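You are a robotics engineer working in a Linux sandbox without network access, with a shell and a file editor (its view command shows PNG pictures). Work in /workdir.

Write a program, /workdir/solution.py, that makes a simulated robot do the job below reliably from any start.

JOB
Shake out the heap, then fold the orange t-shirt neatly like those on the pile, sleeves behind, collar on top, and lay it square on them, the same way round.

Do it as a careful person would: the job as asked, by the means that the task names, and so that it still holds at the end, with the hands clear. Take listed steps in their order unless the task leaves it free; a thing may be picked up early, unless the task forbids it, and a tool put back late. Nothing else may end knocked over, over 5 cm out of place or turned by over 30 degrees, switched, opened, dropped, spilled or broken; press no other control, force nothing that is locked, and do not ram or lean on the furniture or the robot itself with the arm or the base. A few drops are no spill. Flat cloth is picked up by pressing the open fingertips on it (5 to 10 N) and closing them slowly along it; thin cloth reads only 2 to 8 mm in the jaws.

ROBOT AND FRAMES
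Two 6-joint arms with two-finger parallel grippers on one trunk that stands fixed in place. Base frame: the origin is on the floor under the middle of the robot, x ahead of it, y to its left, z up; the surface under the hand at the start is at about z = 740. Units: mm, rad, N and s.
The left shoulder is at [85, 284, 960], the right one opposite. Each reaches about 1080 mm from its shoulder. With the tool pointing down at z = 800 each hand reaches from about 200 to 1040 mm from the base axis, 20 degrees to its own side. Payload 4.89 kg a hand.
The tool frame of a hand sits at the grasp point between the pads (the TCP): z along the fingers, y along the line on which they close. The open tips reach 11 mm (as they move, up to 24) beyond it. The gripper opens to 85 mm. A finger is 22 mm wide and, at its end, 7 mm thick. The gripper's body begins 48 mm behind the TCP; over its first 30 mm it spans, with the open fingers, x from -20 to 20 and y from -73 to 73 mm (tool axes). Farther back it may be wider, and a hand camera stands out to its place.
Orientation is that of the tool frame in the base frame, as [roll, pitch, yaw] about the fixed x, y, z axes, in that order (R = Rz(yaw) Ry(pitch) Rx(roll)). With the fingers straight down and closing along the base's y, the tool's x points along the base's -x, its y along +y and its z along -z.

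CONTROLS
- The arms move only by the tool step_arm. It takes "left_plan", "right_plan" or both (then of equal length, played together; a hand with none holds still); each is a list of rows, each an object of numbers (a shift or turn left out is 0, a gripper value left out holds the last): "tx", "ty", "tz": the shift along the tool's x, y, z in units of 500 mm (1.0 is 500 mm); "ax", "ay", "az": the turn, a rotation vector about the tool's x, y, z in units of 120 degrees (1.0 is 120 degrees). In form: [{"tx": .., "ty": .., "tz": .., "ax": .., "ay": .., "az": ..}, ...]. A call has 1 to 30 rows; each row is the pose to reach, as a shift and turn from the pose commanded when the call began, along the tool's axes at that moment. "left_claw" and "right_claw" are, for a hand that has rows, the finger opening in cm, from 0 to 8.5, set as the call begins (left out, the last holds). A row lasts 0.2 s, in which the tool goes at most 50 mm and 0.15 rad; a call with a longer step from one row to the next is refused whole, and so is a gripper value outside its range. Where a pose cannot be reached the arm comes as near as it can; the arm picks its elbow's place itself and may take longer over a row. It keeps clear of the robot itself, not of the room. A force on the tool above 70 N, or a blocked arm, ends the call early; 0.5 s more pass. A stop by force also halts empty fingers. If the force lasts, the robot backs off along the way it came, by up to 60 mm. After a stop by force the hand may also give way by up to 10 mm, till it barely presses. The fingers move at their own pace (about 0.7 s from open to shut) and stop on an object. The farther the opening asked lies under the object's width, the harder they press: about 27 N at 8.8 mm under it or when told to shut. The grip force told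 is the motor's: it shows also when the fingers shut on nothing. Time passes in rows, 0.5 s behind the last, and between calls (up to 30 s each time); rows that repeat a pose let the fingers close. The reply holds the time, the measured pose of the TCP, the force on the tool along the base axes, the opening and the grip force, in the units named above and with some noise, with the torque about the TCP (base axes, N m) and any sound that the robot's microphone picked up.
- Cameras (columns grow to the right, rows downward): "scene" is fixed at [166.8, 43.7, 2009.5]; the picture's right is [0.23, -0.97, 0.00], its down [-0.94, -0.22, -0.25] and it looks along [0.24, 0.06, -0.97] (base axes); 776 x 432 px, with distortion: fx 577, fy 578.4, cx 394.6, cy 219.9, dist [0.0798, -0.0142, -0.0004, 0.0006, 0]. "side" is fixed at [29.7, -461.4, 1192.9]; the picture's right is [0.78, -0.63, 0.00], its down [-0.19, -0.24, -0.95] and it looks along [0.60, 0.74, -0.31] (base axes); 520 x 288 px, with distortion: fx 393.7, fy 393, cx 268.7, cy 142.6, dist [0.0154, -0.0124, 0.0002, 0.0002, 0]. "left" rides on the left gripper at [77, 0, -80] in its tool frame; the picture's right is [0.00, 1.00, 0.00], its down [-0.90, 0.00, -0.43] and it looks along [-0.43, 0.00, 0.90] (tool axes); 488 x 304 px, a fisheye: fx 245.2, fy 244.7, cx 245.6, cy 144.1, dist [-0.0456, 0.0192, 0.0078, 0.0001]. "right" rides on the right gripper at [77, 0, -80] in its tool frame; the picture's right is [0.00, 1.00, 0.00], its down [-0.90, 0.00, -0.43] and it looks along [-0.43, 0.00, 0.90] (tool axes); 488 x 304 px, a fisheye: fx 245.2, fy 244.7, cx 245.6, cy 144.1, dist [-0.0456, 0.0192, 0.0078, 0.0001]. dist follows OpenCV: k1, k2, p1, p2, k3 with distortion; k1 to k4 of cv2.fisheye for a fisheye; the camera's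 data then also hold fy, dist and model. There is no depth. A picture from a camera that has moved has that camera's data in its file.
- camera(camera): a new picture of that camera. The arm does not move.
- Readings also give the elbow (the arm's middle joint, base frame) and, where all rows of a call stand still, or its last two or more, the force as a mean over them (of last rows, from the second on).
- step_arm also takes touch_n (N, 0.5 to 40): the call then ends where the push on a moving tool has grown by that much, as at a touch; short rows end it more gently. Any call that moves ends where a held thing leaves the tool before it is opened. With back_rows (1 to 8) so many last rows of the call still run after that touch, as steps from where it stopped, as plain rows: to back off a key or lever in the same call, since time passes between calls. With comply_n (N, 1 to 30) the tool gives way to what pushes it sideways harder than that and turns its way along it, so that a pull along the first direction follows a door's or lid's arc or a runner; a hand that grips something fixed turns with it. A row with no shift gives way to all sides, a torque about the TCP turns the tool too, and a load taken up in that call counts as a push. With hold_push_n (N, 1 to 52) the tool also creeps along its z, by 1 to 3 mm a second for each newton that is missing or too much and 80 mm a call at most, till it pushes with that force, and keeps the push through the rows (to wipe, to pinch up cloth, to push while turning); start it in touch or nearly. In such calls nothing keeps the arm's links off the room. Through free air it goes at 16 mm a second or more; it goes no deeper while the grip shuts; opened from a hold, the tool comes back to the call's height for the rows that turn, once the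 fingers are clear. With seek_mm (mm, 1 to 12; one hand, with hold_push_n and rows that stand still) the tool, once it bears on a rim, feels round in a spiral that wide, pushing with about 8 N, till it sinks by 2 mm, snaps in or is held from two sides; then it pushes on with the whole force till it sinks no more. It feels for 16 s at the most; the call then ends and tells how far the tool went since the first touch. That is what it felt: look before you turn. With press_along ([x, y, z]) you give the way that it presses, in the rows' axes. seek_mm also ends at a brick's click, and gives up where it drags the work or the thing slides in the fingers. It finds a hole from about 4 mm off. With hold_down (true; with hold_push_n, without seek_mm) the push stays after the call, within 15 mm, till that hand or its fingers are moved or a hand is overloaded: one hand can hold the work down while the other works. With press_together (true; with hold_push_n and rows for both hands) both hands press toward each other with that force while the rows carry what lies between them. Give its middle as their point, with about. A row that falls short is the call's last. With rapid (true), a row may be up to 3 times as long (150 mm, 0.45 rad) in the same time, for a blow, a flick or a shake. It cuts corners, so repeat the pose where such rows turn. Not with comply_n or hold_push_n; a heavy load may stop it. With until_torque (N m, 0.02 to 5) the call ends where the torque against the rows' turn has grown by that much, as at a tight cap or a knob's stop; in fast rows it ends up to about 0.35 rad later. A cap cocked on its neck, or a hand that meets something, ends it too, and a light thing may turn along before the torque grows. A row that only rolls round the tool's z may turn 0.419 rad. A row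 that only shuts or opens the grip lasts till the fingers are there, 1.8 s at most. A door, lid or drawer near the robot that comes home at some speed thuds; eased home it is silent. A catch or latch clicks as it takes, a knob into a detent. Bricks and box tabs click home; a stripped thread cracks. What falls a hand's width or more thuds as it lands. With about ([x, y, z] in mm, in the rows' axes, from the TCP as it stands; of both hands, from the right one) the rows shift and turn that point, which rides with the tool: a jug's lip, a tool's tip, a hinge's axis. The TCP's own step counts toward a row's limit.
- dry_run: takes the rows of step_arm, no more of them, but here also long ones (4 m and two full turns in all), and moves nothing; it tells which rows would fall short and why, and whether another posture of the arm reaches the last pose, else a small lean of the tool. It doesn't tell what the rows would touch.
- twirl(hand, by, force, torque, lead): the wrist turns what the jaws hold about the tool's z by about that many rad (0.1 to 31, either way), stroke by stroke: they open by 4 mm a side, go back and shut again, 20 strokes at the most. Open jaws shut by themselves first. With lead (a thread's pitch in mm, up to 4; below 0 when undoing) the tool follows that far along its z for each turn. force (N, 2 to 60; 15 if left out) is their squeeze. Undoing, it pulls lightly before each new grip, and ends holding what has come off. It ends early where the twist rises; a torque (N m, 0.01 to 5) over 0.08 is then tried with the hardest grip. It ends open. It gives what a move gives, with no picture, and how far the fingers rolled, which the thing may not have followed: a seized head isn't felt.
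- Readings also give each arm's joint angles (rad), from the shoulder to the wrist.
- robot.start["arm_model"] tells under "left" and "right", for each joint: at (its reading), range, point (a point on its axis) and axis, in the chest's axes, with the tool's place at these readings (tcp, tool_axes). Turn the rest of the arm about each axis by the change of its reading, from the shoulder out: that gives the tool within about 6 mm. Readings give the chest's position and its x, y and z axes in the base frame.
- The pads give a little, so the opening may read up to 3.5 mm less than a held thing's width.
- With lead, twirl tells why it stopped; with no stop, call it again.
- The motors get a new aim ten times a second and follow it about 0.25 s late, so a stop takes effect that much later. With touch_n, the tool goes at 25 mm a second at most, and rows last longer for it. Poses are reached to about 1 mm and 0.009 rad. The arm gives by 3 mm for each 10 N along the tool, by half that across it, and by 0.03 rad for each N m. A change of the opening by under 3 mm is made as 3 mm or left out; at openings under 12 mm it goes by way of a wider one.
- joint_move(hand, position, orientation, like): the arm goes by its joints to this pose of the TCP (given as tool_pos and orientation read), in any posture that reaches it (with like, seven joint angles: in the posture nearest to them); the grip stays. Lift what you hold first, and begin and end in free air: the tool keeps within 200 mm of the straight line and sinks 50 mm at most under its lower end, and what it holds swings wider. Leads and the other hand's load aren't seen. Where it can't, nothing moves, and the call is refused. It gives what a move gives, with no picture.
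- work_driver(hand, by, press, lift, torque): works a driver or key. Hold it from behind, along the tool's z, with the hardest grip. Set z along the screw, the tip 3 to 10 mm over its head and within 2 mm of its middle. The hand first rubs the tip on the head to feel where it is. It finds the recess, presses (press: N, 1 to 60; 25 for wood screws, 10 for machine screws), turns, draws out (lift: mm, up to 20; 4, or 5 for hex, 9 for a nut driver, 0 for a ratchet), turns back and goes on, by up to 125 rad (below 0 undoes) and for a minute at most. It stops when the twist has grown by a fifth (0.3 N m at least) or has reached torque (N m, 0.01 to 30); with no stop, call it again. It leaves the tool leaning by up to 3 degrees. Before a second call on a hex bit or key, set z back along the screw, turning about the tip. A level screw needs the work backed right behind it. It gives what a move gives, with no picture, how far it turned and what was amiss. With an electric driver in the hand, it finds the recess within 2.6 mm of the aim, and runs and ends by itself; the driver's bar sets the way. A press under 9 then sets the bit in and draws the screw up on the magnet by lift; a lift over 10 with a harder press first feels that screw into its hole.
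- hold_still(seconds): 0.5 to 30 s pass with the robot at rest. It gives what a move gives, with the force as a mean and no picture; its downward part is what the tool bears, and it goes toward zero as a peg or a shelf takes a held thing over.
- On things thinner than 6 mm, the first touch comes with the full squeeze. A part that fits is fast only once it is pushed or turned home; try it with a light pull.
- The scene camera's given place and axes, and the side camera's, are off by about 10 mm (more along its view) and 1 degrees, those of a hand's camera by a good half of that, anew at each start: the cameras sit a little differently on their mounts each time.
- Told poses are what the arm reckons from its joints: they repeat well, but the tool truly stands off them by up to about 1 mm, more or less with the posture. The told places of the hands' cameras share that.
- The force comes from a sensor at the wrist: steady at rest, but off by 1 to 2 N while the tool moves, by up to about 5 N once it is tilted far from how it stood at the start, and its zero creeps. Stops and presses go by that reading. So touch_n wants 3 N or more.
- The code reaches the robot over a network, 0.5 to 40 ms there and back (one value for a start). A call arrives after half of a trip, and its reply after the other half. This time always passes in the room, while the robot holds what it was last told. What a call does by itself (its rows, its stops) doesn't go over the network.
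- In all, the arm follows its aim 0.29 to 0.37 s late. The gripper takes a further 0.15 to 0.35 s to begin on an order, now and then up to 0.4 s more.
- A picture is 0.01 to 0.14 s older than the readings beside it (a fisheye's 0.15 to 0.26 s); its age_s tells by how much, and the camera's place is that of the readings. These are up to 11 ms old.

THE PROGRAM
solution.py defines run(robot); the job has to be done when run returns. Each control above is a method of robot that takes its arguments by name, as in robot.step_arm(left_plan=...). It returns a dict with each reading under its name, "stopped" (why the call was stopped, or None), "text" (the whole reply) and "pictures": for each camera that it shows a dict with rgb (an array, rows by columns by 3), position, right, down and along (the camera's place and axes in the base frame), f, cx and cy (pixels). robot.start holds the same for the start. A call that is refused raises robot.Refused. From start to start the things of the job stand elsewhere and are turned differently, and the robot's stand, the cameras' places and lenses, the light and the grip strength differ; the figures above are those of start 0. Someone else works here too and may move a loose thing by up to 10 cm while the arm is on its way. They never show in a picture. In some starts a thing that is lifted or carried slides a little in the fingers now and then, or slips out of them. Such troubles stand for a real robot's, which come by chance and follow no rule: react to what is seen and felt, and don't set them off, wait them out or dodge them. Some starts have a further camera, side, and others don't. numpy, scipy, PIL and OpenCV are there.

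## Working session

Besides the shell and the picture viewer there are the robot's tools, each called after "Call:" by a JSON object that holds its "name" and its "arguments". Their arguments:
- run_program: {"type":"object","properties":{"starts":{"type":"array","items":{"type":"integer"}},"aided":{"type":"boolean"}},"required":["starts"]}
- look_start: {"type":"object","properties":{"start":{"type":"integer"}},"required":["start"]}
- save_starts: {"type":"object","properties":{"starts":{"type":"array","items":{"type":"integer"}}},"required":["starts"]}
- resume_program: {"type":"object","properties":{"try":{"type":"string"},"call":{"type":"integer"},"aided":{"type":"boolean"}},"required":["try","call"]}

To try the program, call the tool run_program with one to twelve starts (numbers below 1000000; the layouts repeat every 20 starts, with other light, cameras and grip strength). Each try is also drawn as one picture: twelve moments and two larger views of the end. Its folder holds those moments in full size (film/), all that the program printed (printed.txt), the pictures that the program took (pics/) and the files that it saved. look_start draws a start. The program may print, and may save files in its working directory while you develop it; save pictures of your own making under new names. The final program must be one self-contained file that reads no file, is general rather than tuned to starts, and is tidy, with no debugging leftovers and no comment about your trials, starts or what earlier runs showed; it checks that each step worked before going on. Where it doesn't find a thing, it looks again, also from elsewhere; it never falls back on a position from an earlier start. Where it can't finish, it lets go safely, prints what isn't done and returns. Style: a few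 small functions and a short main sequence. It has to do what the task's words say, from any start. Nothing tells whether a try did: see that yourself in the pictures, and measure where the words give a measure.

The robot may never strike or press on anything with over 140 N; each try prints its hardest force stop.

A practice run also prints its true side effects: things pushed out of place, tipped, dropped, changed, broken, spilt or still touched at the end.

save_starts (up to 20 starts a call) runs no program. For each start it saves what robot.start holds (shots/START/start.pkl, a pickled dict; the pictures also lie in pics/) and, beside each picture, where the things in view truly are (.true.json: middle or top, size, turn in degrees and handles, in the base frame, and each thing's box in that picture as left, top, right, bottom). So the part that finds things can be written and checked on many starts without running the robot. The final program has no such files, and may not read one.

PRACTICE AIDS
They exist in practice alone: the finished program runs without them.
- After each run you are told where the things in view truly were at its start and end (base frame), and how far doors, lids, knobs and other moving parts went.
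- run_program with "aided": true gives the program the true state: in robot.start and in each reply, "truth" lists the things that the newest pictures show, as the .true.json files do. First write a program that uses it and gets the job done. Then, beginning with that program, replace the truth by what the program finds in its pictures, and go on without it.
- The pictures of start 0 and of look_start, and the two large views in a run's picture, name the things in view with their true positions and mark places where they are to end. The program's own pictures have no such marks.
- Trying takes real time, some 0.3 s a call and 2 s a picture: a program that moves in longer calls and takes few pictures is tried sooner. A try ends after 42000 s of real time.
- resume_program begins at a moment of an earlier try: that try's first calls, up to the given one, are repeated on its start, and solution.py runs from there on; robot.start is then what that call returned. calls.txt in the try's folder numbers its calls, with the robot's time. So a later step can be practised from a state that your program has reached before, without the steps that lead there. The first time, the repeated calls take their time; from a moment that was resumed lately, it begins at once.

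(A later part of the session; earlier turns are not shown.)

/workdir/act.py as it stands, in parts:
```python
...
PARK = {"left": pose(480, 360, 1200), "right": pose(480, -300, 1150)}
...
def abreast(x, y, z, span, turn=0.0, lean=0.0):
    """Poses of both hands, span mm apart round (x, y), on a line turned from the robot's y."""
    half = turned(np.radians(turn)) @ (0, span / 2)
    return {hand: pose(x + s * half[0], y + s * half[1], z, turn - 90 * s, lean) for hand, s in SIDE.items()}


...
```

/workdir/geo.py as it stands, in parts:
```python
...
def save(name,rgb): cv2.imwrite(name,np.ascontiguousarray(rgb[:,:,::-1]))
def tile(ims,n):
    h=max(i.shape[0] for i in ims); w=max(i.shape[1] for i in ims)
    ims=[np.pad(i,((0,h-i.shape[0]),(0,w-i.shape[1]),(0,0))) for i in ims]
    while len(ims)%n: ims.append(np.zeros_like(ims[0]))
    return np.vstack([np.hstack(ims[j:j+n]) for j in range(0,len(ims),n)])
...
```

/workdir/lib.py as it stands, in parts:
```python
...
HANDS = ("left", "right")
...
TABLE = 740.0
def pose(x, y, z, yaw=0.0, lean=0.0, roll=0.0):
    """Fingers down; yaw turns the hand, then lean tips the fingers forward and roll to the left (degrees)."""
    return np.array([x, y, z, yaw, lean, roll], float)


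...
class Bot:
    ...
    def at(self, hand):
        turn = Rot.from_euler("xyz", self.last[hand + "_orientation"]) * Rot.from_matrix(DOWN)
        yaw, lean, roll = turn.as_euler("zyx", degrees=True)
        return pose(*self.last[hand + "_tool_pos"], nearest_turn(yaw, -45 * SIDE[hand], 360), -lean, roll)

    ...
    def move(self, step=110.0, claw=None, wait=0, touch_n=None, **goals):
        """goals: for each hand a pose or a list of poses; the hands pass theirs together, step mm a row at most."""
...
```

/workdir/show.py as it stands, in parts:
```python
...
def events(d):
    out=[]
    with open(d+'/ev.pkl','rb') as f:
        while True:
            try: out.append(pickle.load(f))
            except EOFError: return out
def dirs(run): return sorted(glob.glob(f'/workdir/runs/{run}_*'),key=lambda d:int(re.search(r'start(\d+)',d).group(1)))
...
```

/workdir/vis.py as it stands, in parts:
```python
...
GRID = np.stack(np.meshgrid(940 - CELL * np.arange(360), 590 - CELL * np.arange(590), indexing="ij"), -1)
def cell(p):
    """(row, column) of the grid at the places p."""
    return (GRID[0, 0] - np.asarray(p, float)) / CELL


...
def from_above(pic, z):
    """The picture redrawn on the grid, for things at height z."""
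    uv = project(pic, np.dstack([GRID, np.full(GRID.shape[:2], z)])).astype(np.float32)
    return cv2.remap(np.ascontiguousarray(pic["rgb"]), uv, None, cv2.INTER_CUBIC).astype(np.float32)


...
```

```bash
cd /workdir && ls && cat lib.py
```

```text
act.py
exp.py
geo.py
kin.py
lib.py
pics
runs
shots
show.py
solution.py
start0
t_cal.py
t_fit.py
view
vis.py
import time
import cv2
import numpy as np
from scipy import ndimage
from scipy.optimize import least_squares
from scipy.spatial import cKDTree
from scipy.spatial.transform import Rotation as Rot

DOWN = np.diag([-1.0, 1.0, -1.0])
HANDS = ("left", "right")
SIDE = {"left": 1, "right": -1}
TABLE = 740.0


def pose(x, y, z, yaw=0.0, lean=0.0, roll=0.0):
    """Fingers down; yaw turns the hand, then lean tips the fingers forward and roll to the left (degrees)."""
    return np.array([x, y, z, yaw, lean, roll], float)


def nearest_turn(angle, to, period):
    return to + (angle - to + period / 2) % period - period / 2


def axes_of(p):
    return Rot.from_euler("zyx", [p[3], -p[4], p[5]], degrees=True).as_matrix() @ DOWN


def tool(yaw=0.0, lean=0.0, roll=0.0):
    return axes_of(pose(0, 0, 0, yaw, lean, roll))


class Bot:
    def __init__(self, robot):
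        self.robot, self.last = robot, robot.start
        self.mount = np.zeros(6)
        self.t0 = time.time()

    def at(self, hand):
        turn = Rot.from_euler("xyz", self.last[hand + "_orientation"]) * Rot.from_matrix(DOWN)
        yaw, lean, roll = turn.as_euler("zyx", degrees=True)
        return pose(*self.last[hand + "_tool_pos"], nearest_turn(yaw, -45 * SIDE[hand], 360), -lean, roll)

    def play(self, paths, claw=None, **options):
        """paths: for each hand that moves, one pose a row."""
        count = len(next(iter(paths.values())))
        for first in range(0, count, 30):
            args = dict(options)
            for hand, path in paths.items():
                start = self.at(hand)
                back = axes_of(start).T
                rows = [(*back @ (p[:3] - start[:3]) / 500, *Rot.from_matrix(back @ axes_of(p)).as_rotvec(degrees=True) / 120)
                        for p in path[first:first + 30]]
                args[hand + "_plan"] = [dict(zip(("tx", "ty", "tz", "ax", "ay", "az"), map(float, row))) for row in rows]
                if claw is not None:
                    args[hand + "_claw"] = claw / 10
            self.last = self.robot.step_arm(**args)
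            self.log(f"step {count} {claw} {options}")
            if self.last["stopped"]:
                break

    def move(self, step=110.0, claw=None, wait=0, touch_n=None, **goals):
        """goals: for each hand a pose or a list of poses; the hands pass theirs together, step mm a row at most."""
        corners = np.array([np.vstack([self.at(hand), goal]) for hand, goal in goals.items()])
        rows = []
        for a, b in zip(corners.swapaxes(0, 1), corners.swapaxes(0, 1)[1:]):
            need = max(np.linalg.norm((b - a)[:, :3], axis=1).max() / step, np.abs(b - a)[:, 3:].sum(1).max() / (8 if touch_n else 22))
            rows += list(np.linspace(a, b, int(need) + 2)[1:])
        rows += rows[-1:] * wait
        self.play(dict(zip(goals, np.swapaxes(rows, 0, 1))), claw, **({"touch_n": touch_n} if touch_n else {"rapid": True}))

    def hold(self, hands, rows=1, claw=None, **options):
        self.play({hand: [self.at(hand)] * rows for hand in hands}, claw, **options)

    def look(self, cam="right"):
        r = self.robot.camera(camera=cam)
        self.last = {**self.last, **r}
        self.log("camera " + cam)
        return remount(r["pictures"][cam], self.mount) if cam == "right" else r["pictures"][cam]

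    # DEBUG
    def log(self, what):
        r = self.last
        s = f"[{time.time()-self.t0:6.1f}s t={r['t']:.1f}] {what} {(r['stopped'] or '')[:90]}"
        for h in HANDS:
            s += f" | {h[0]} {np.round(self.at(h)).astype(int).tolist()} F{np.round(r[h+'_ft_force'],1).tolist()} w{r[h+'_grip_width']}"
        t = self.truth()
        if t:
            s += f"\n       C{np.array(t['own_corners']).astype(int).tolist()} N{np.array(t['neck']).astype(int).tolist()} open {t['lies_open']} top {t['top_z']}"
        self.note(s)

    def truth(self):
        for t in self.last.get("truth", []) or []:
            if t.get("name") == "orange t-shirt":
                return t

    def note(self, *s):
        with open("log.txt", "a") as f:
            print(*s, file=f)

    def keep(self, **kw):
        import pickle
        kw.update(truth=self.truth(), things=self.last.get("truth"), t=self.last["t"], mount=self.mount)
        with open("ev.pkl", "ab") as f:
            pickle.dump(kw, f)
```

```bash
cd /workdir && cat vis.py
```

```text
# ---------------------------------------------------------------- seeing

CELL = 2.0
GRID = np.stack(np.meshgrid(940 - CELL * np.arange(360), 590 - CELL * np.arange(590), indexing="ij"), -1)


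def cell(p):
    """(row, column) of the grid at the places p."""
    return (GRID[0, 0] - np.asarray(p, float)) / CELL


def camera_axes(pic):
    return np.array([pic["right"], pic["down"], pic["along"]], float).T


def remount(pic, error):
    """The picture with its camera shifted (mm) and turned (rad) on its mount."""
    axes = camera_axes(pic)
    right, down, along = (axes @ Rot.from_rotvec(error[3:]).as_matrix()).T
    return {**pic, "position": pic["position"] + axes @ error[:3], "right": right, "down": down, "along": along}


def project(pic, points):
    """Pixels of base-frame points in a fisheye picture."""
    x, y, z = np.moveaxis((points - np.asarray(pic["position"])) @ camera_axes(pic), -1, 0)
    r = np.hypot(x, y) + 1e-9
    t = np.minimum(np.arctan2(r, z), 1.4)
    g = t * (1 + sum(k * t ** (2 * i + 2) for i, k in enumerate(pic["dist"]))) / r
    return np.stack([x * g * pic["f"] + pic["cx"], y * g * pic["fy"] + pic["cy"]], -1)


def from_above(pic, z):
    """The picture redrawn on the grid, for things at height z."""
    uv = project(pic, np.dstack([GRID, np.full(GRID.shape[:2], z)])).astype(np.float32)
    return cv2.remap(np.ascontiguousarray(pic["rgb"]), uv, None, cv2.INTER_CUBIC).astype(np.float32)


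def orange(rgb):
    r, g, b = np.moveaxis(cv2.GaussianBlur(rgb, (0, 0), 0.7), -1, 0)
    return (r - b > 0.36 * r + 4) & (r > 1.12 * g)


def largest(mask):
    labels, n = ndimage.label(mask)
    return labels == 1 + np.argmax(np.bincount(labels.ravel())[1:]) if n else mask


def print_centre(pic, near):
    """Middle of the white print on the pile, or None."""
    rgb = from_above(pic, near[2])
    cloth = orange(rgb)
    spot = largest(ndimage.binary_fill_holes(cloth) & ~cloth & (np.linalg.norm(GRID - near[:2], axis=-1) < 110))
    if not 2000 < spot.sum() * CELL ** 2 < 7000:
        return None
    return np.append(GRID[spot].mean(0), near[2])


def mount_error(sightings):
    """How the hand camera sits on its mount, from pictures of one fixed point."""
    pixels = [project(pic, p) for pic, p in sightings]
    spread = np.array([4, 4, 4, 0.008, 0.008, 0.008])

    def misfit(v):
        off = [(project(remount(pic, v[:6] * spread), v[6:]) - uv) / 0.4 for (pic, _), uv in zip(sightings, pixels)]
        return np.concatenate(off + [v[:6]])

    fit = least_squares(misfit, np.append(np.zeros(6), sightings[0][1]), loss="soft_l1")
    return fit.x[:6] * spread, fit.x[6:], fit.fun


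# The flat shirt in its own axes: u across from the middle, v down from the top of the collar.
HALF_OUTLINE = (("collar", 0, 10), ("shoulder", 56, 0), ("shoulder", 66, 12), ("sleeve", 150, 45), ("sleeve", 270, 112), ("sleeve", 212, 203),
                ("side", 170, 190), ("hem", 170, 460), ("", 0, 460))


def sample_outline():
    points, normals, parts = [], [], []
    for (part, *a), (_, *b) in zip(HALF_OUTLINE, HALF_OUTLINE[1:]):
        a, b = np.array(a, float), np.array(b, float)
        length = np.linalg.norm(b - a)
        count = max(1, round(length / 9))
        for s in (np.arange(count) + 0.5) / count:
            for side in (1, -1):
                points.append((a + s * (b - a)) * (side, 1))
                normals.append(np.array([(b - a)[1] * side, (a - b)[0]]) / length)
                parts.append(part + "+-"[side < 0])
    return np.array(points), np.array(normals), np.array(parts)


def rim(mask):
    """Points round the mask's edge and the outward normals there."""
    ring = max(cv2.findContours(mask.astype(np.uint8), cv2.RETR_EXTERNAL, cv2.CHAIN_APPROX_NONE)[0], key=len)[:, 0]
    points = ndimage.gaussian_filter1d(GRID[ring[:, 1], ring[:, 0]], 1.5, axis=0, mode="wrap")
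    along = np.roll(points, -3, 0) - np.roll(points, 3, 0)
    normals = along[:, ::-1] * (1, -1) / (np.linalg.norm(along, axis=1, keepdims=True) + 1e-9)
    normals *= np.sign(np.sum(normals * (points - points.mean(0))))
    return points + normals * CELL / 2, normals


def turned(angle):
    return np.array([[np.cos(angle), -np.sin(angle)], [np.sin(angle), np.cos(angle)]])


def heading(v):
    return np.arctan2(v[..., 1], v[..., 0])


class Outline:
    """The flat shirt's outline fitted to the edge of the cloth; matched tells which share of each part agrees."""
    points, normals, parts = sample_outline()

    def __init__(self, mask):
        self.edge, self.outward = rim(mask)
        self.tree = cKDTree(np.hstack([self.edge, 25 * self.outward]))
        upper = np.flatnonzero(self.points[:, 1] < 110)[::5]
        guesses = []
        for p, n in zip(self.edge[::7], self.outward[::7]):
            for k in upper:
                axes = turned(heading(n) - heading(self.normals[k]))
                guesses.append(np.vstack([axes.T, p - axes @ self.points[k]]))
        guesses = np.array(guesses)
        weight = np.where(self.points[:, 1] < 210, 1.0, 0.35)
        worth = self.agreement(guesses, 20)[0] @ weight
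        fits = np.array([self.refine(g) for g in guesses[np.argsort(-worth)[:20]]])
        self.map = fits[np.argmax(self.agreement(fits, 10)[0] @ weight)]
        agrees = self.agreement(self.map, 13)[0]
        self.matched = {part: agrees[self.parts == part].mean() for part in set(self.parts)}

    def agreement(self, maps, within):
        at = self.points @ maps[..., :2, :] + maps[..., 2:, :]
        gap, nearest = self.tree.query(np.concatenate([at, 25 * self.normals @ maps[..., :2, :]], -1), distance_upper_bound=3 * within)
        return np.exp(-(np.minimum(gap / within, 3)) ** 2), np.minimum(nearest, len(self.edge) - 1)

    def refine(self, guess):
        """Closest-point fit of a turn, a shift and a little strain."""
        rows = np.column_stack([self.points, np.ones(len(self.points))])
        for within in (25, 25, 20, 20, 15, 15, 12, 12):
            weight, nearest = self.agreement(guess, within)
            u, _, vt = np.linalg.svd(guess[:2])
            n = self.outward[nearest]
            lhs = np.vstack([(rows[:, :, None] * n[:, None, :]).reshape(-1, 6) * weight[:, None], np.diag([250, 250, 250, 250, 0.1, 0.1])])
            rhs = np.concatenate([np.sum(n * self.edge[nearest], 1) * weight, 250 * (u @ vt).ravel(), 0.1 * guess[2]])
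            guess = np.linalg.lstsq(lhs, rhs, rcond=None)[0].reshape(3, 2)
        return guess

    def place(self, u, v):
        return np.array([u, v, 1.0]) @ self.map
```

```bash
cd /workdir && cat act.py exp.py
```

```text
# ---------------------------------------------------------------- looking round

PARK = {"left": pose(480, 360, 1200), "right": pose(480, -300, 1150)}
MIDDLE = 90.0
PILE_TOP = TABLE + 66


class Lost(Exception):
    """The cloth is not, or no longer, in the fingers."""


def calibrate(bot):
    views = [pose(510, -275, 1140, 0, -15), pose(430, -295, 980), pose(470, -335, 1010, 70), pose(520, -260, 1090, 140),
             pose(560, -180, 1080, 70), pose(470, -335, 1030, 0), pose(470, -250, 1020, -80), pose(570, -235, 1190, -80, 0, 15), pose(400, -115, 1030, -30, 10), pose(470, 90, 1130, 0, -12)]
    sightings = []
    for view in views:
        bot.move(wait=1, claw=85, left=PARK["left"], right=view)
        pic = bot.look()
        spot = print_centre(pic, np.array([470, -335, PILE_TOP]))
        if spot is not None:
            sightings.append((pic, spot))
    bot.mount, spot, res = mount_error(sightings)
    bot.note("cal", len(sightings), np.round(bot.mount, 3), np.round(spot), np.std(res[:-6]) * .4)
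    return spot


class View:
    """The bench from above, put together from two pictures of the right hand's camera."""

    def __init__(self, bot, z=TABLE + 5):
        pics = []
        for view in (pose(470, MIDDLE, 1130, 0, -12), pose(640, MIDDLE, 1100)):
            bot.move(wait=1, claw=85, left=PARK["left"], right=view)
            pics.append(bot.look())
        self.pics = pics
        self.rgb = np.where(GRID[..., :1] < 570, from_above(pics[0], z), from_above(pics[1], z))
        self.cloth = orange(self.rgb) & (GRID[..., 1] > -232)
        self.mask = ndimage.binary_fill_holes(largest(self.cloth))
        self.points = GRID[self.mask]
        self.outline = Outline(self.mask)

    def printed(self):
        """Area of the print that shows, in square mm."""
        return (self.mask & ~self.cloth).sum() * CELL ** 2

    def tip(self, direction):
        """Where to pinch the cloth's farthest corner in that direction, and the way that corner points."""
        points = self.points[(self.points[:, 1] < 380) & (self.points[:, 0] < 830) & (self.points[:, 0] > 290)]
        reach = points @ direction
        end = points[reach > reach.max() - 3].mean(0)
        way = end - points[np.linalg.norm(points - end, axis=1) < 45].mean(0)
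        way /= np.linalg.norm(way)
        return end - 20 * way, way

    def shows_shoulders(self):
        m = self.outline.matched
        one_flank = max(min(m["sleeve" + s], m["side" + s] + 0.05) for s in "+-") > 0.5
        both_sleeves = min(m["sleeve+"], m["sleeve-"]) > 0.65
        return min(m["shoulder+"], m["shoulder-"]) > 0.45 and (one_flank or both_sleeves) and self.mask.sum() * CELL ** 2 > 65000

    def inside_edge(self, u, v, inset):
        """The point inset mm down the shirt from its upper edge near (u, v)."""
        o = self.outline
        line = np.array([o.place(u, v + k) for k in np.arange(-30, 60)])
        on = self.mask[tuple(np.round(cell(line)).astype(int).T)]
        return line[min(np.argmax(on) + inset, len(line) - 1)]


# ---------------------------------------------------------------- handling cloth

def check_grip(bot, hands):
    if any(bot.last[hand + "_grip_width"] < 1.0 for hand in hands):
        raise Lost


def carry(bot, **options):
    bot.move(**options)
    check_grip(bot, [hand for hand in HANDS if hand in options])


def pinch(bot, opening=45, **spots):
    """Presses the open fingertips on the cloth and closes them along it; spots: (x, y, yaw) for each hand."""
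    bot.keep(tag="pinch", at={h: (np.array(v[:2]), v[2]) for h, v in spots.items()})
    idle = {hand: [PARK[hand]] * 2 for hand in HANDS if hand not in spots}
    if len(spots) == 1:
        bot.move(right=PARK["right"])
    else:
        bot.move(right=pose(*spots["right"][:2], 1000, spots["right"][2] / 2))
    bot.move(claw=opening, **{hand: [pose(x, y, TABLE + 200, yaw), pose(x, y, TABLE + 90, yaw)] for hand, (x, y, yaw) in spots.items()})
    bot.move(step=25, **{hand: pose(x, y, TABLE + 27, yaw) for hand, (x, y, yaw) in spots.items()})
    bot.hold(spots, 2, hold_push_n=6)
    bot.hold(spots, 1, claw=0, hold_push_n=6)
    check_grip(bot, spots)


def let_go(bot, hands, opening=40):
    bot.hold(hands, 1, claw=opening)
    bot.move(**{hand: bot.at(hand) + (0, 0, 130, 0, 0, 0) for hand in hands})


def shake(bot, hands):
    bot.play({hand: [bot.at(hand) + (0, 0, dz, 0, 0, 0) for dz in (-100, -100, 25, 25, -100, -100, 25, 25, 0)] for hand in hands}, rapid=True)
    check_grip(bot, hands)


def abreast(x, y, z, span, turn=0.0, lean=0.0):
    """Poses of both hands, span mm apart round (x, y), on a line turned from the robot's y."""
    half = turned(np.radians(turn)) @ (0, span / 2)
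    return {hand: pose(x + s * half[0], y + s * half[1], z, turn - 90 * s, lean) for hand, s in SIDE.items()}


def through(*stages):
    return {hand: [stage[hand] for stage in stages] for hand in stages[0]}


def raised(bot, hands, z):
    return {hand: np.concatenate([bot.at(hand)[:2], [z], bot.at(hand)[3:]]) for hand in hands}


def across(hand, way, about):
    """Yaw at which the fingers close square to way."""
    return nearest_turn(np.degrees(heading(way)), np.clip(about, *sorted((-85 * SIDE[hand], 20 * SIDE[hand]))), 180)


# ---------------------------------------------------------------- shaking out

def hang_and_trail(bot):
    """The left hand shakes what it holds and lays it out to the right, the lowest corner first."""
    carry(bot, left=[raised(bot, ["left"], 950)["left"], pose(500, 365, 1330, -90)])
    shake(bot, ["left"])
    carry(bot, step=70, left=pose(500, -100, TABLE + 36, -90))
    let_go(bot, ["left"])


def lift_heap(bot, view):
    x, y = view.points.mean(0)
    bot.move(right=PARK["right"])
    bot.move(claw=35, left=[pose(x, y, TABLE + 250, -90), pose(x, y, TABLE + 130, -90)])
    bot.move(step=25, left=pose(x, y, TABLE + 66, -90))
    bot.hold(["left"], 1, claw=0)
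    check_grip(bot, ["left"])
    hang_and_trail(bot)


def hang_by_corner(bot, view, direction):
    spot, way = view.tip(np.array(direction, float))
    pinch(bot, left=(*spot, across("left", way, -90)))
    hang_and_trail(bot)


def spread_by_corners(bot, first, second):
    """Takes two corners, draws the cloth taut between them, shakes it and lays it towards the robot."""
    (left, left_way), (right, right_way) = sorted((first, second), key=lambda tip: -tip[0][1])
    turn = np.degrees(heading(left - right)) - 90
    pinch(bot, left=(*left, across("left", left_way, turn - 90)), right=(*right, across("right", right_way, turn + 90)))
    carry(bot, **through(raised(bot, HANDS, 900), abreast(600, 80, 1250, np.linalg.norm(left - right) - 10, lean=25)))
    carry(bot, step=20, touch_n=3.5, **abreast(600, 80, 1250, 570, lean=25))
    span = bot.at("left")[1] - bot.at("right")[1] - 15
    bot.note("stretched", span + 15)
    carry(bot, **abreast(600, 80, 1250, span, lean=25))
    shake(bot, HANDS)
    carry(bot, step=70, **through(abreast(760, 80, 1150, span, lean=35), abreast(370, 80, TABLE + 34, span)))
    let_go(bot, HANDS)


SHOULDER = 140


def lay_by_shoulders(bot, view):
    """Lays the shirt face down with its collar towards the robot, or gives it a quarter turn where the arms would have to cross."""
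    o = view.outline
    spots = [view.inside_edge(u, 42, 15) for u in (SHOULDER, -SHOULDER)]
    down = o.map[1]
    its_right = np.array([down[1], -down[0]]) * (1 if view.printed() > 500 else -1)
    spots.sort(key=lambda p: -p @ its_right)
    turn = nearest_turn(np.degrees(heading(its_right)) - 90, 0, 360)
    direct = abs(turn) < 108
    if not direct:
        spots.reverse()
        turn = nearest_turn(turn + 180, 0, 360)
    bot.note("shoulders", direct, turn, view.printed(), np.linalg.norm(spots[0] - spots[1]))
    pinch(bot, left=(*spots[0], turn - 90), right=(*spots[1], turn + 90))
    span = 2 * SHOULDER - 5
    lifted = raised(bot, HANDS, 900)
    if direct:
        carry(bot, **through(lifted, abreast(570, MIDDLE, 1080, span, turn / 2, 10), abreast(600, MIDDLE, 1290, span, lean=30)))
        shake(bot, HANDS)
        carry(bot, step=60, **through(abreast(800, MIDDLE, 1180, span, lean=40), abreast(385, MIDDLE, TABLE + 36, span), abreast(350, MIDDLE, TABLE + 28, span)))
    else:
        carry(bot, **through(lifted, abreast(540, 0, 1130, span, (turn - 85) / 2, 10), abreast(545, -130, 1110, span, -85, 10)))
        carry(bot, step=60, **abreast(560, 200, TABLE + 32, span, -85))
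    let_go(bot, HANDS)
    return direct


def drop_safely(bot):
    """After a lost grip: lays down whatever a hand still holds, in the middle of the bench."""
    holding = [hand for hand in HANDS if 1.0 <= bot.last[hand + "_grip_width"] < 30]
    bot.note("LOST, holding", holding)
    for hand in HANDS:
        if hand not in holding:
            bot.move(claw=85, **{hand: [raised(bot, [hand], max(950, bot.at(hand)[2]))[hand], PARK[hand]]})
    for hand in holding:
        yaw = -90 * SIDE[hand]
        bot.move(step=70, **{hand: [pose(500, 150 if hand == "left" else 0, 1250, yaw, 20), pose(520, 50, 1150, yaw), pose(520, 80, 850, yaw)]})
        let_go(bot, [hand])


def ms(o): return ' '.join(f"{p[:2]}{o.matched[p+'+']*10:.0f}/{o.matched[p+'-']*10:.0f}" for p in ('collar','shoulder','sleeve','side','hem'))

def run(robot):
    bot = Bot(robot)
    calibrate(bot)
    last, laid = "start", 0
    for k in range(9):
        view = View(bot)
        bot.keep(tag=last, pics=view.pics)
        bot.note("VIEW", k, last, ms(view.outline), view.mask.sum() * 4, view.printed())
        if last == "laid" or k == 8:
            break
        try:
            if view.shows_shoulders():
                last = "laid" if lay_by_shoulders(bot, view) else "turned"
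            elif last == "start":
                lift_heap(bot, view)
                last = "heap"
            elif last in ("heap", "lost", "pair2", "turned"):
                hang_by_corner(bot, view, (0, 1) if last == "heap" else (1, 0))
                last = "line"
            elif last == "line":
                spread_by_corners(bot, view.tip(np.array([0, 1.])), view.tip(np.array([0, -1.])))
                last = "pair"
            else:
                low = view.tip(np.array([1., 0]))
                ends = [view.tip(np.array([-.4, s])) for s in (1, -1)]
                ends = sorted((e for e in ends if np.linalg.norm(e[0] - low[0]) > 200), key=lambda e: np.linalg.norm(e[0] - low[0]))
                if ends:
                    spread_by_corners(bot, low, ends[0])
                    last = "pair2"
                else:
                    hang_by_corner(bot, view, (1, 0))
                    last = "line"
        except Lost:
            drop_safely(bot)
            last = "lost"
```

```bash
cd /workdir && cat kin.py geo.py show.py t_fit.py
```

```text
"""offline clearance checker"""
import numpy as np, pickle
from scipy.spatial.transform import Rotation as Rot
from scipy.optimize import least_squares
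from lib import tool
M=pickle.load(open('/workdir/shots/0/start.pkl','rb'))['arm_model']
def fk(hand,q):
    m=M[hand]; R=np.eye(3); t=np.zeros(3); pts=[];ax=[]
    for i in range(7):
        p=R@np.array(m['point'][i])+t; a=R@np.array(m['axis'][i]); pts.append(p+[0,0,960]); ax.append(a)
        if i==2: continue
        D=Rot.from_rotvec(a/np.linalg.norm(a)*(q[i]-m['at'][i])).as_matrix()
        R=D@R; t=D@(t-p)+p
    return R@np.array(m['tcp'])+t+[0,0,960], R@np.array(m['tool_axes']).T, pts, ax
def ik(hand,p,R,q0=None):
    q0=np.array(M[hand]['at'] if q0 is None else q0,float)
    def f(q):
        a,b,_,_=fk(hand,q); return np.r_[a-p,300*Rot.from_matrix(b.T@R).as_rotvec(),(q-q0)*.01]
    r=least_squares(f,q0,method='lm'); return r.x,np.linalg.norm(r.fun[:6])
def capsules(hand,q):
    p,R,P,A=fk(hand,q)
    s=1 if hand=='left' else -1
    out=A[1]*s   # outward
    c={'upper':(P[1],P[3]-out*131,55),'elbow':(P[3]-out*190,P[3]+out*20,60),'fore':(P[3],P[4],42),'w1':(P[4]+out*38,P[5],42)}
    u=P[6]+R[:,2]*-100; d=(u-P[5])/100
    c['w2']=(P[5]-d*20,u,42); c['w3']=(u-R[:,2]*20,p-R[:,2]*95,42)
    c['grip']=(p-R[:,2]*60+R[:,1]*50,p-R[:,2]*60-R[:,1]*50,22)
    c['cam']=(p-R[:,2]*90+R[:,0]*80,p-R[:,2]*110+R[:,0]*40,20)
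    return c
def pts(c,n=12): return c[0]+np.linspace(0,1,n)[:,None]*(c[1]-c[0])
def clear(hand,q):
    res={}
    for k,c in capsules(hand,q).items():
        P=pts(c); r=c[2]
        sh=np.hypot(np.maximum(0,740-P[:,0]),np.maximum(0,1420-P[:,2])).min()-r
        for n,v in (('side',585-np.abs(P[:,1]).max()-r),('back',935-P[:,0].max()-r),('shelf',sh),('table',P[:,2].min()-740-r)):
            if n not in res or v<res[n][0]: res[n]=(round(v),k)
    return res
def mutual(ql,qr):
    best=(1e9,)
    for k,a in capsules('left',ql).items():
        for l,b in capsules('right',qr).items():
            d=np.linalg.norm(pts(a)[:,None]-pts(b)[None],axis=2).min()-a[2]-b[2]
            if d<best[0]: best=(round(d),k,l)
    return best
def solve(hand,p,R,n=4):
    m=M[hand]; q=np.array(m['at']); p0,R0,_,_=fk(hand,q); rv=Rot.from_matrix(R0.T@R).as_rotvec()
    for s in np.arange(1,n+1)/n:
        q,e=ik(hand,p0+s*(np.array(p)-p0),R0@Rot.from_rotvec(s*rv).as_matrix(),q)
    return q,e
def check(left=None,right=None):
    qs={}
    for h,g in (('left',left),('right',right)):
        if g is None: continue
        q,e=solve(h,*g); qs[h]=q
        rg=np.array(M[h]['range']); bad=[i for i in range(7) if i!=2 and not rg[i,0]<q[i]<rg[i,1]]
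        print(h,g[0],'err %.0f'%e,np.round(q,2),clear(h,q),'LIMIT %s'%bad if bad else '')
    if len(qs)==2: print('   mutual',mutual(qs['left'],qs['right']))
def ck(l=None,r=None,label=''):
    qs={};s=label
    for h,p in (('left',l),('right',r)):
        if p is None: continue
        p=list(p)+[0]*(6-len(p))
        q,e=solve(h,p[:3],tool(*p[3:])) if abs(p[3])<170 else solve(h,p[:3],tool(np.sign(p[3])*170,*p[4:])); qs[h]=q
        rg=np.array(M[h]['range']); bad=[i for i in range(7) if i!=2 and not rg[i,0]+.03<q[i]<rg[i,1]-.03]
        c=clear(h,q)
        s+=f" {h[0]}{np.round(p).astype(int).tolist()} el{q[3]:.2f}"+(f' ERR{e:.0f}' if e>1 else '')+(f' LIM{bad}' if bad else '')+''.join(f' {k}{v}' for k,v in c.items() if v[0]<45 and k!='table')
    if len(qs)==2: s+=f" mutual{mutual(qs['left'],qs['right'])}"
    print(s)
import numpy as np, cv2, json, pickle
def project(pic, P):
    P=np.asarray(P,float)
    d=P-np.asarray(pic['position'])
    x,y,z=d@np.asarray(pic['right']),d@np.asarray(pic['down']),d@np.asarray(pic['along'])
    k=pic['dist']
    if pic['model']=='fisheye':
        r=np.hypot(x,y)+1e-9; t=np.arctan2(r,z); t2=t*t
        td=t*(1+t2*(k[0]+t2*(k[1]+t2*(k[2]+t2*k[3]))))
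        u,v=x/r*td,y/r*td; ok=t<1.35
    else:
        zz=np.maximum(z,1e-6); a,b=x/zz,y/zz; r2=a*a+b*b
        g=1+r2*(k[0]+r2*(k[1]+r2*k[4]))
        u=a*g+2*k[2]*a*b+k[3]*(r2+2*a*a); v=b*g+k[2]*(r2+2*b*b)+2*k[3]*a*b; ok=(z>0)&(r2<1.5)
    u=np.where(ok,u*pic['f']+pic['cx'],-1e4); v=np.where(ok,v*pic['fy']+pic['cy'],-1e4)
    return np.stack([u,v],-1)
def ortho(pic,z=740,x0=1000,x1=150,y0=700,y1=-700,s=2):
    X,Y=np.meshgrid(np.arange(x0,x1,-s),np.arange(y0,y1,-s),indexing='ij')
    uv=project(pic,np.stack([X,Y,np.full(X.shape,z)],-1)).astype(np.float32)
    return cv2.remap(np.ascontiguousarray(pic['rgb']),uv[...,0],uv[...,1],cv2.INTER_LINEAR)
def grid(im,x0=1000,y0=700,s=2):
    im=im.copy()
    for x in range(-1000,1100,100):
        r=int((x0-x)/s)
        if 0<=r<im.shape[0]: cv2.line(im,(0,r),(8,r),(255,0,0),1); cv2.putText(im,str(x),(10,r+4),0,.35,(255,0,0),1)
        for y in range(-1000,1100,100):
            c=int((y0-y)/s)
            if 0<=r<im.shape[0] and 0<=c<im.shape[1]: cv2.circle(im,(c,r),1,(255,0,0),-1)
    for y in range(-1000,1100,100):
        c=int((y0-y)/s)
        if 0<=c<im.shape[1]: cv2.putText(im,str(y),(c-12,12),0,.35,(255,0,0),1)
    return im
def load(png):
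    p=json.load(open(png[:-4]+'.json')); p['rgb']=cv2.imread(png)[:,:,::-1].copy(); return p
def save(name,rgb): cv2.imwrite(name,np.ascontiguousarray(rgb[:,:,::-1]))
def tile(ims,n):
    h=max(i.shape[0] for i in ims); w=max(i.shape[1] for i in ims)
    ims=[np.pad(i,((0,h-i.shape[0]),(0,w-i.shape[1]),(0,0))) for i in ims]
    while len(ims)%n: ims.append(np.zeros_like(ims[0]))
    return np.vstack([np.hstack(ims[j:j+n]) for j in range(0,len(ims),n)])
def rays(pic,uv):
    uv=np.asarray(uv,float).reshape(-1,1,2)
    K=np.array([[pic['f'],0,pic['cx']],[0,pic['fy'],pic['cy']],[0,0,1]])
    k=np.asarray(pic['dist'],float)
    n=(cv2.fisheye.undistortPoints(uv,K,k) if pic['model']=='fisheye' else cv2.undistortPoints(uv,K,k)).reshape(-1,2)
    d=n[:,:1]*np.asarray(pic['right'])+n[:,1:]*np.asarray(pic['down'])+np.asarray(pic['along'])
    return d/np.linalg.norm(d,axis=1,keepdims=True)
import sys, pickle, glob, re
from geo import *
def events(d):
    out=[]
    with open(d+'/ev.pkl','rb') as f:
        while True:
            try: out.append(pickle.load(f))
            except EOFError: return out
def dirs(run): return sorted(glob.glob(f'/workdir/runs/{run}_*'),key=lambda d:int(re.search(r'start(\d+)',d).group(1)))
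def top(e,s=2,x0=860,x1=240,y0=480,y1=-260,z=746,marks=True,label=''):
    im=ortho(e['pic'],z,x0,x1,y0,y1,s)
    t=e.get('truth')
    px=lambda p:(int((y0-p[1])/s),int((x0-p[0])/s))
    if t and marks:
        for p,c in zip(t['own_corners']+[t['neck']],[(255,0,0),(255,0,0),(0,0,255),(0,0,255),(0,200,0)]):
            cv2.circle(im,px(p),3,c,1)
    for p in e.get('pts',[]): cv2.drawMarker(im,px(p),(0,0,0),cv2.MARKER_CROSS,9)
    cv2.putText(im,label,(4,14),0,.45,(200,0,200),1)
    return im
def shots(d):
    ev=events(d); out=[]
    for e in ev:
        if 'pic' in e: out.append(e)
        elif e['tag']=='pinch' and out: out[-1].setdefault('pts',[]).extend(v[0] for v in e['at'].values())
    return out
from show import *
import geo,time
exec(open('lib.py').read()+open('vis.py').read())
def shirt(rgb):
    m=orange(rgb)&(GRID[...,1]>-225)
    return ndimage.binary_fill_holes(largest(m))
def draw(rgb,o,label,crop=(60,340,70,420)):
    im=rgb.clip(0,255).astype(np.uint8).copy()
    if o is not None:
        ag=o.agreement(o.map,13)[0]
        for p,a in zip(o.points,ag):
            r,c=cell(o.place(*p)); cv2.circle(im,(int(c),int(r)),1,(int(255*(1-a)),int(200*a),0),-1)
    im=im[crop[0]:crop[1],crop[2]:crop[3]].copy()
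    for i,l in enumerate(label.split('\n')): cv2.putText(im,l,(3,12+12*i),0,.38,(160,0,160),1)
    return im
def ms(o): return ' '.join(f"{p[:2]}{o.matched[p+'+']*10:.0f}/{o.matched[p+'-']*10:.0f}" for p in ('collar','shoulder','sleeve','side','hem'))
if __name__=='__main__':
  ims=[]
  for d in dirs('004'):
    for e in shots(d):
        rgb=from_above(e['pic'],746); t=time.time(); o=Outline(shirt(rgb))
        if e['tag']=='diag': ims.append(draw(rgb,o,d[-7:]+'\n'+ms(o))); print(time.time()-t)
        elif min(o.matched['shoulder+'],o.matched['shoulder-'])>.4: print(d[-7:],e['tag'],ms(o))
  geo.save('view/a.png',tile(ims,4))
```

```bash
cd /workdir && python - <<'E'
s=open('act.py').read()
s=s.replace("""    idle = {hand: [PARK[hand]] * 2 for hand in HANDS if hand not in spots}\n""","")
s=s.replace("bot.move(right=pose(*spots[\"right\"][:2], 1000, spots[\"right\"][2] / 2))","bot.move(right=pose(*(spots[\"right\"][:2] + bot.at(\"right\")[:2]) / 2, 1000, spots[\"right\"][2] / 2))")
s=s.replace("[pose(x, y, TABLE + 200, yaw), pose(x, y, TABLE + 90, yaw)]","[pose(x, y, TABLE + 170, yaw), pose(x, y, TABLE + 80, yaw)]")
s=s.replace("abreast(560, 200, TABLE + 32, span, -85)","abreast(545, 170, TABLE + 32, span, -85)")
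open('act.py','w').write(s)
s=open('show.py').read()
s=s[:s.index('def top(')]+'''
exec(open('/workdir/lib.py').read()+open('/workdir/vis.py').read())
def merged(e,z=745):
    p=e['pics']
    if len(p)==1: return from_above(p[0],z)
    return np.where(GRID[..., :1] < 570, from_above(p[0], z), from_above(p[1], z))
def top(e,marks=True,label='',z=745,crop=(25,355,50,420),scale=1):
    im=merged(e,z).clip(0,255).astype(np.uint8)
    if scale!=1: im=cv2.resize(im,None,fx=scale,fy=scale,interpolation=cv2.INTER_CUBIC if scale>1 else cv2.INTER_AREA)
    t=e.get('truth')
    px=lambda p:tuple(int(round((v+.5)*scale-.5)) for v in cell(p[:2])[::-1])
    if t and marks:
        for p,c in zip(t['own_corners']+[t['neck']],[(255,0,0),(255,0,0),(0,0,255),(0,0,255),(0,200,0)]):
            cv2.circle(im,px(p),3,c,1)
    for p in e.get('pts',[]): cv2.drawMarker(im,px(p),(0,0,0),cv2.MARKER_CROSS,9)
    c=[int(v*scale) for v in crop]
    im=im[c[0]:c[1],c[2]:c[3]].copy()
    cv2.putText(im,label,(4,14),0,.45,(200,0,200),1)
    return im
def shots(d):
    ev=events(d); out=[]
    for e in ev:
        if 'pics' in e: out.append(e)
        elif e['tag']=='pinch' and out: out[-1].setdefault('pts',[]).extend(v[0] for v in e['at'].values())
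    return out
if __name__=='__main__':
    run=sys.argv[1]; sc=float(sys.argv[2]) if len(sys.argv)>2 else .6; first=int(sys.argv[3]) if len(sys.argv)>3 else 0
    only=sys.argv[4].split(',') if len(sys.argv)>4 else None
    rows=[[top(e,label=d.split('start')[1]+' '+e['tag'],scale=sc) for e in shots(d)[first:]] for d in dirs(run) if not only or d.split('start')[1] in only]
    n=max(map(len,rows)); blank=np.zeros_like(next(r for r in rows if r)[0])
    save('/workdir/view/a.png',tile([im for r in rows for im in r+[blank]*(n-len(r))],n))
'''
open('show.py','w').write(s)
E
cat > build.sh <<'E'
cd /workdir && cat lib.py vis.py act.py ${1:-exp.py} > solution.py && python -c "import ast;ast.parse(open('solution.py').read())"
E
sh build.sh
```

```text
(no output)
```

Call:
{"name": "run_program", "arguments": {"starts": [0,1,2,3,4,5], "aided": true}}

```text
start 0: the program ran to its end; ended at 220 s after 143 calls; force stops 0; side effects: none; picture: runs/006_start0/film.png
truly, at the start (base frame, mm): orange t-shirt middle [488.0, 82.0, 772.0], its own corners (two of the hem, then the upper outer ends) [[424.0, 73.0, 741.0], [499.0, 83.0, 741.0], [592.0, 22.0, 741.0], [459.0, 3.0, 741.0]], the middle of its top edge [565.0, -9.0, 743.0], 18% lying open; folded orange t-shirt middle [469.0, -333.0, 800.0], turned -92.0 degrees; folded orange t-shirt middle [471.0, -340.0, 779.0], turned -90.0 degrees; folded orange t-shirt middle [476.0, -336.0, 758.0], turned -93.0 degrees; shirt board middle [473.0, -337.0, 744.0], turned -92.0 degrees
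truly, at the end (base frame, mm): orange t-shirt middle [520.0, 79.0, 753.0], its own corners (two of the hem, then the upper outer ends) [[579.0, 136.0, 742.0], [550.0, 324.0, 750.0], [458.0, 218.0, 763.0], [485.0, -7.0, 758.0]], the middle of its top edge [456.0, 8.0, 770.0], 38% lying open

start 1: the program ran to its end; ended at 219 s after 143 calls; force stops 0; side effects: none; picture: runs/006_start1/film.png
truly, at the start (base frame, mm): orange t-shirt middle [506.0, 56.0, 772.0], its own corners (two of the hem, then the upper outer ends) [[538.0, 0.0, 741.0], [501.0, 66.0, 741.0], [524.0, 175.0, 741.0], [590.0, 57.0, 741.0]], the middle of its top edge [562.0, 161.0, 743.0], 18% lying open; folded orange t-shirt middle [439.0, -333.0, 800.0], turned -93.0 degrees; folded orange t-shirt middle [441.0, -341.0, 779.0], turned -91.0 degrees; folded orange t-shirt middle [447.0, -337.0, 758.0], turned -94.0 degrees; shirt board middle [444.0, -337.0, 744.0], turned -93.0 degrees
truly, at the end (base frame, mm): orange t-shirt middle [491.0, 132.0, 758.0], its own corners (two of the hem, then the upper outer ends) [[496.0, 4.0, 741.0], [546.0, -48.0, 741.0], [542.0, 286.0, 768.0], [573.0, 282.0, 741.0]], the middle of its top edge [428.0, 233.0, 752.0], 32% lying open

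start 2: the program ran to its end; ended at 192 s after 124 calls; force stops 0; side effects: none; picture: runs/006_start2/film.png
truly, at the start (base frame, mm): orange t-shirt middle [523.0, 84.0, 772.0], its own corners (two of the hem, then the upper outer ends) [[558.0, 138.0, 741.0], [516.0, 75.0, 741.0], [409.0, 45.0, 741.0], [482.0, 158.0, 741.0]], the middle of its top edge [404.0, 85.0, 743.0], 18% lying open; folded orange t-shirt middle [437.0, -335.0, 800.0], turned -88.0 degrees; folded orange t-shirt middle [443.0, -339.0, 779.0], turned -87.0 degrees; folded orange t-shirt middle [446.0, -334.0, 758.0], turned -90.0 degrees; shirt board middle [441.0, -337.0, 744.0], turned -88.0 degrees
truly, at the end (base frame, mm): orange t-shirt middle [503.0, 97.0, 746.0], its own corners (two of the hem, then the upper outer ends) [[696.0, 286.0, 743.0], [738.0, -35.0, 742.0], [427.0, -46.0, 741.0], [386.0, 244.0, 741.0]], the middle of its top edge [297.0, 74.0, 742.0], 83% lying open

start 3: the program ran to its end; ended at 203 s after 127 calls; force stops 0; side effects: none; picture: runs/006_start3/film.png
truly, at the start (base frame, mm): orange t-shirt middle [491.0, 87.0, 772.0], its own corners (two of the hem, then the upper outer ends) [[428.0, 97.0, 741.0], [502.0, 84.0, 741.0], [573.0, -1.0, 741.0], [440.0, 20.0, 741.0]], the middle of its top edge [538.0, -22.0, 743.0], 18% lying open; folded orange t-shirt middle [456.0, -334.0, 800.0], turned -85.0 degrees; folded orange t-shirt middle [462.0, -336.0, 779.0], turned -84.0 degrees; folded orange t-shirt middle [468.0, -332.0, 758.0], turned -87.0 degrees; shirt board middle [461.0, -337.0, 744.0], turned -86.0 degrees
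truly, at the end (base frame, mm): orange t-shirt middle [513.0, 95.0, 747.0], its own corners (two of the hem, then the upper outer ends) [[723.0, 270.0, 741.0], [718.0, -36.0, 742.0], [397.0, -56.0, 741.0], [394.0, 272.0, 741.0]], the middle of its top edge [395.0, 83.0, 755.0], 76% lying open

start 4: the program ran to its end; ended at 235 s after 143 calls; force stops 0; side effects: none; picture: runs/006_start4/film.png
truly, at the start (base frame, mm): orange t-shirt middle [487.0, 80.0, 772.0], its own corners (two of the hem, then the upper outer ends) [[425.0, 65.0, 741.0], [499.0, 82.0, 741.0], [597.0, 30.0, 741.0], [466.0, -1.0, 741.0]], the middle of its top edge [573.0, -3.0, 743.0], 18% lying open; folded orange t-shirt middle [458.0, -334.0, 800.0], turned -91.0 degrees; folded orange t-shirt middle [462.0, -340.0, 779.0], turned -89.0 degrees; folded orange t-shirt middle [466.0, -336.0, 758.0], turned -92.0 degrees; shirt board middle [462.0, -337.0, 744.0], turned -91.0 degrees
truly, at the end (base frame, mm): orange t-shirt middle [507.0, 88.0, 756.0], its own corners (two of the hem, then the upper outer ends) [[549.0, 348.0, 742.0], [479.0, 210.0, 751.0], [509.0, -94.0, 745.0], [435.0, 178.0, 750.0]], the middle of its top edge [417.0, 8.0, 742.0], 33% lying open

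start 5: the program ran to its end; ended at 229 s after 143 calls; force stops 0; side effects: none; picture: runs/006_start5/film.png
truly, at the start (base frame, mm): orange t-shirt middle [507.0, 68.0, 770.0], its own corners (two of the hem, then the upper outer ends) [[492.0, -11.0, 742.0], [536.0, 60.0, 744.0], [593.0, 63.0, 741.0], [422.0, 7.0, 741.0]], the middle of its top edge [524.0, 168.0, 749.0], 18% lying open; folded orange t-shirt middle [438.0, -334.0, 800.0], turned -89.0 degrees; folded orange t-shirt middle [444.0, -339.0, 779.0], turned -88.0 degrees; folded orange t-shirt middle [446.0, -335.0, 758.0], turned -90.0 degrees; shirt board middle [443.0, -337.0, 744.0], turned -89.0 degrees
truly, at the end (base frame, mm): orange t-shirt middle [501.0, 178.0, 755.0], its own corners (two of the hem, then the upper outer ends) [[491.0, 431.0, 757.0], [481.0, 173.0, 741.0], [488.0, -119.0, 745.0], [543.0, 375.0, 757.0]], the middle of its top edge [507.0, 136.0, 744.0], 40% lying open
```

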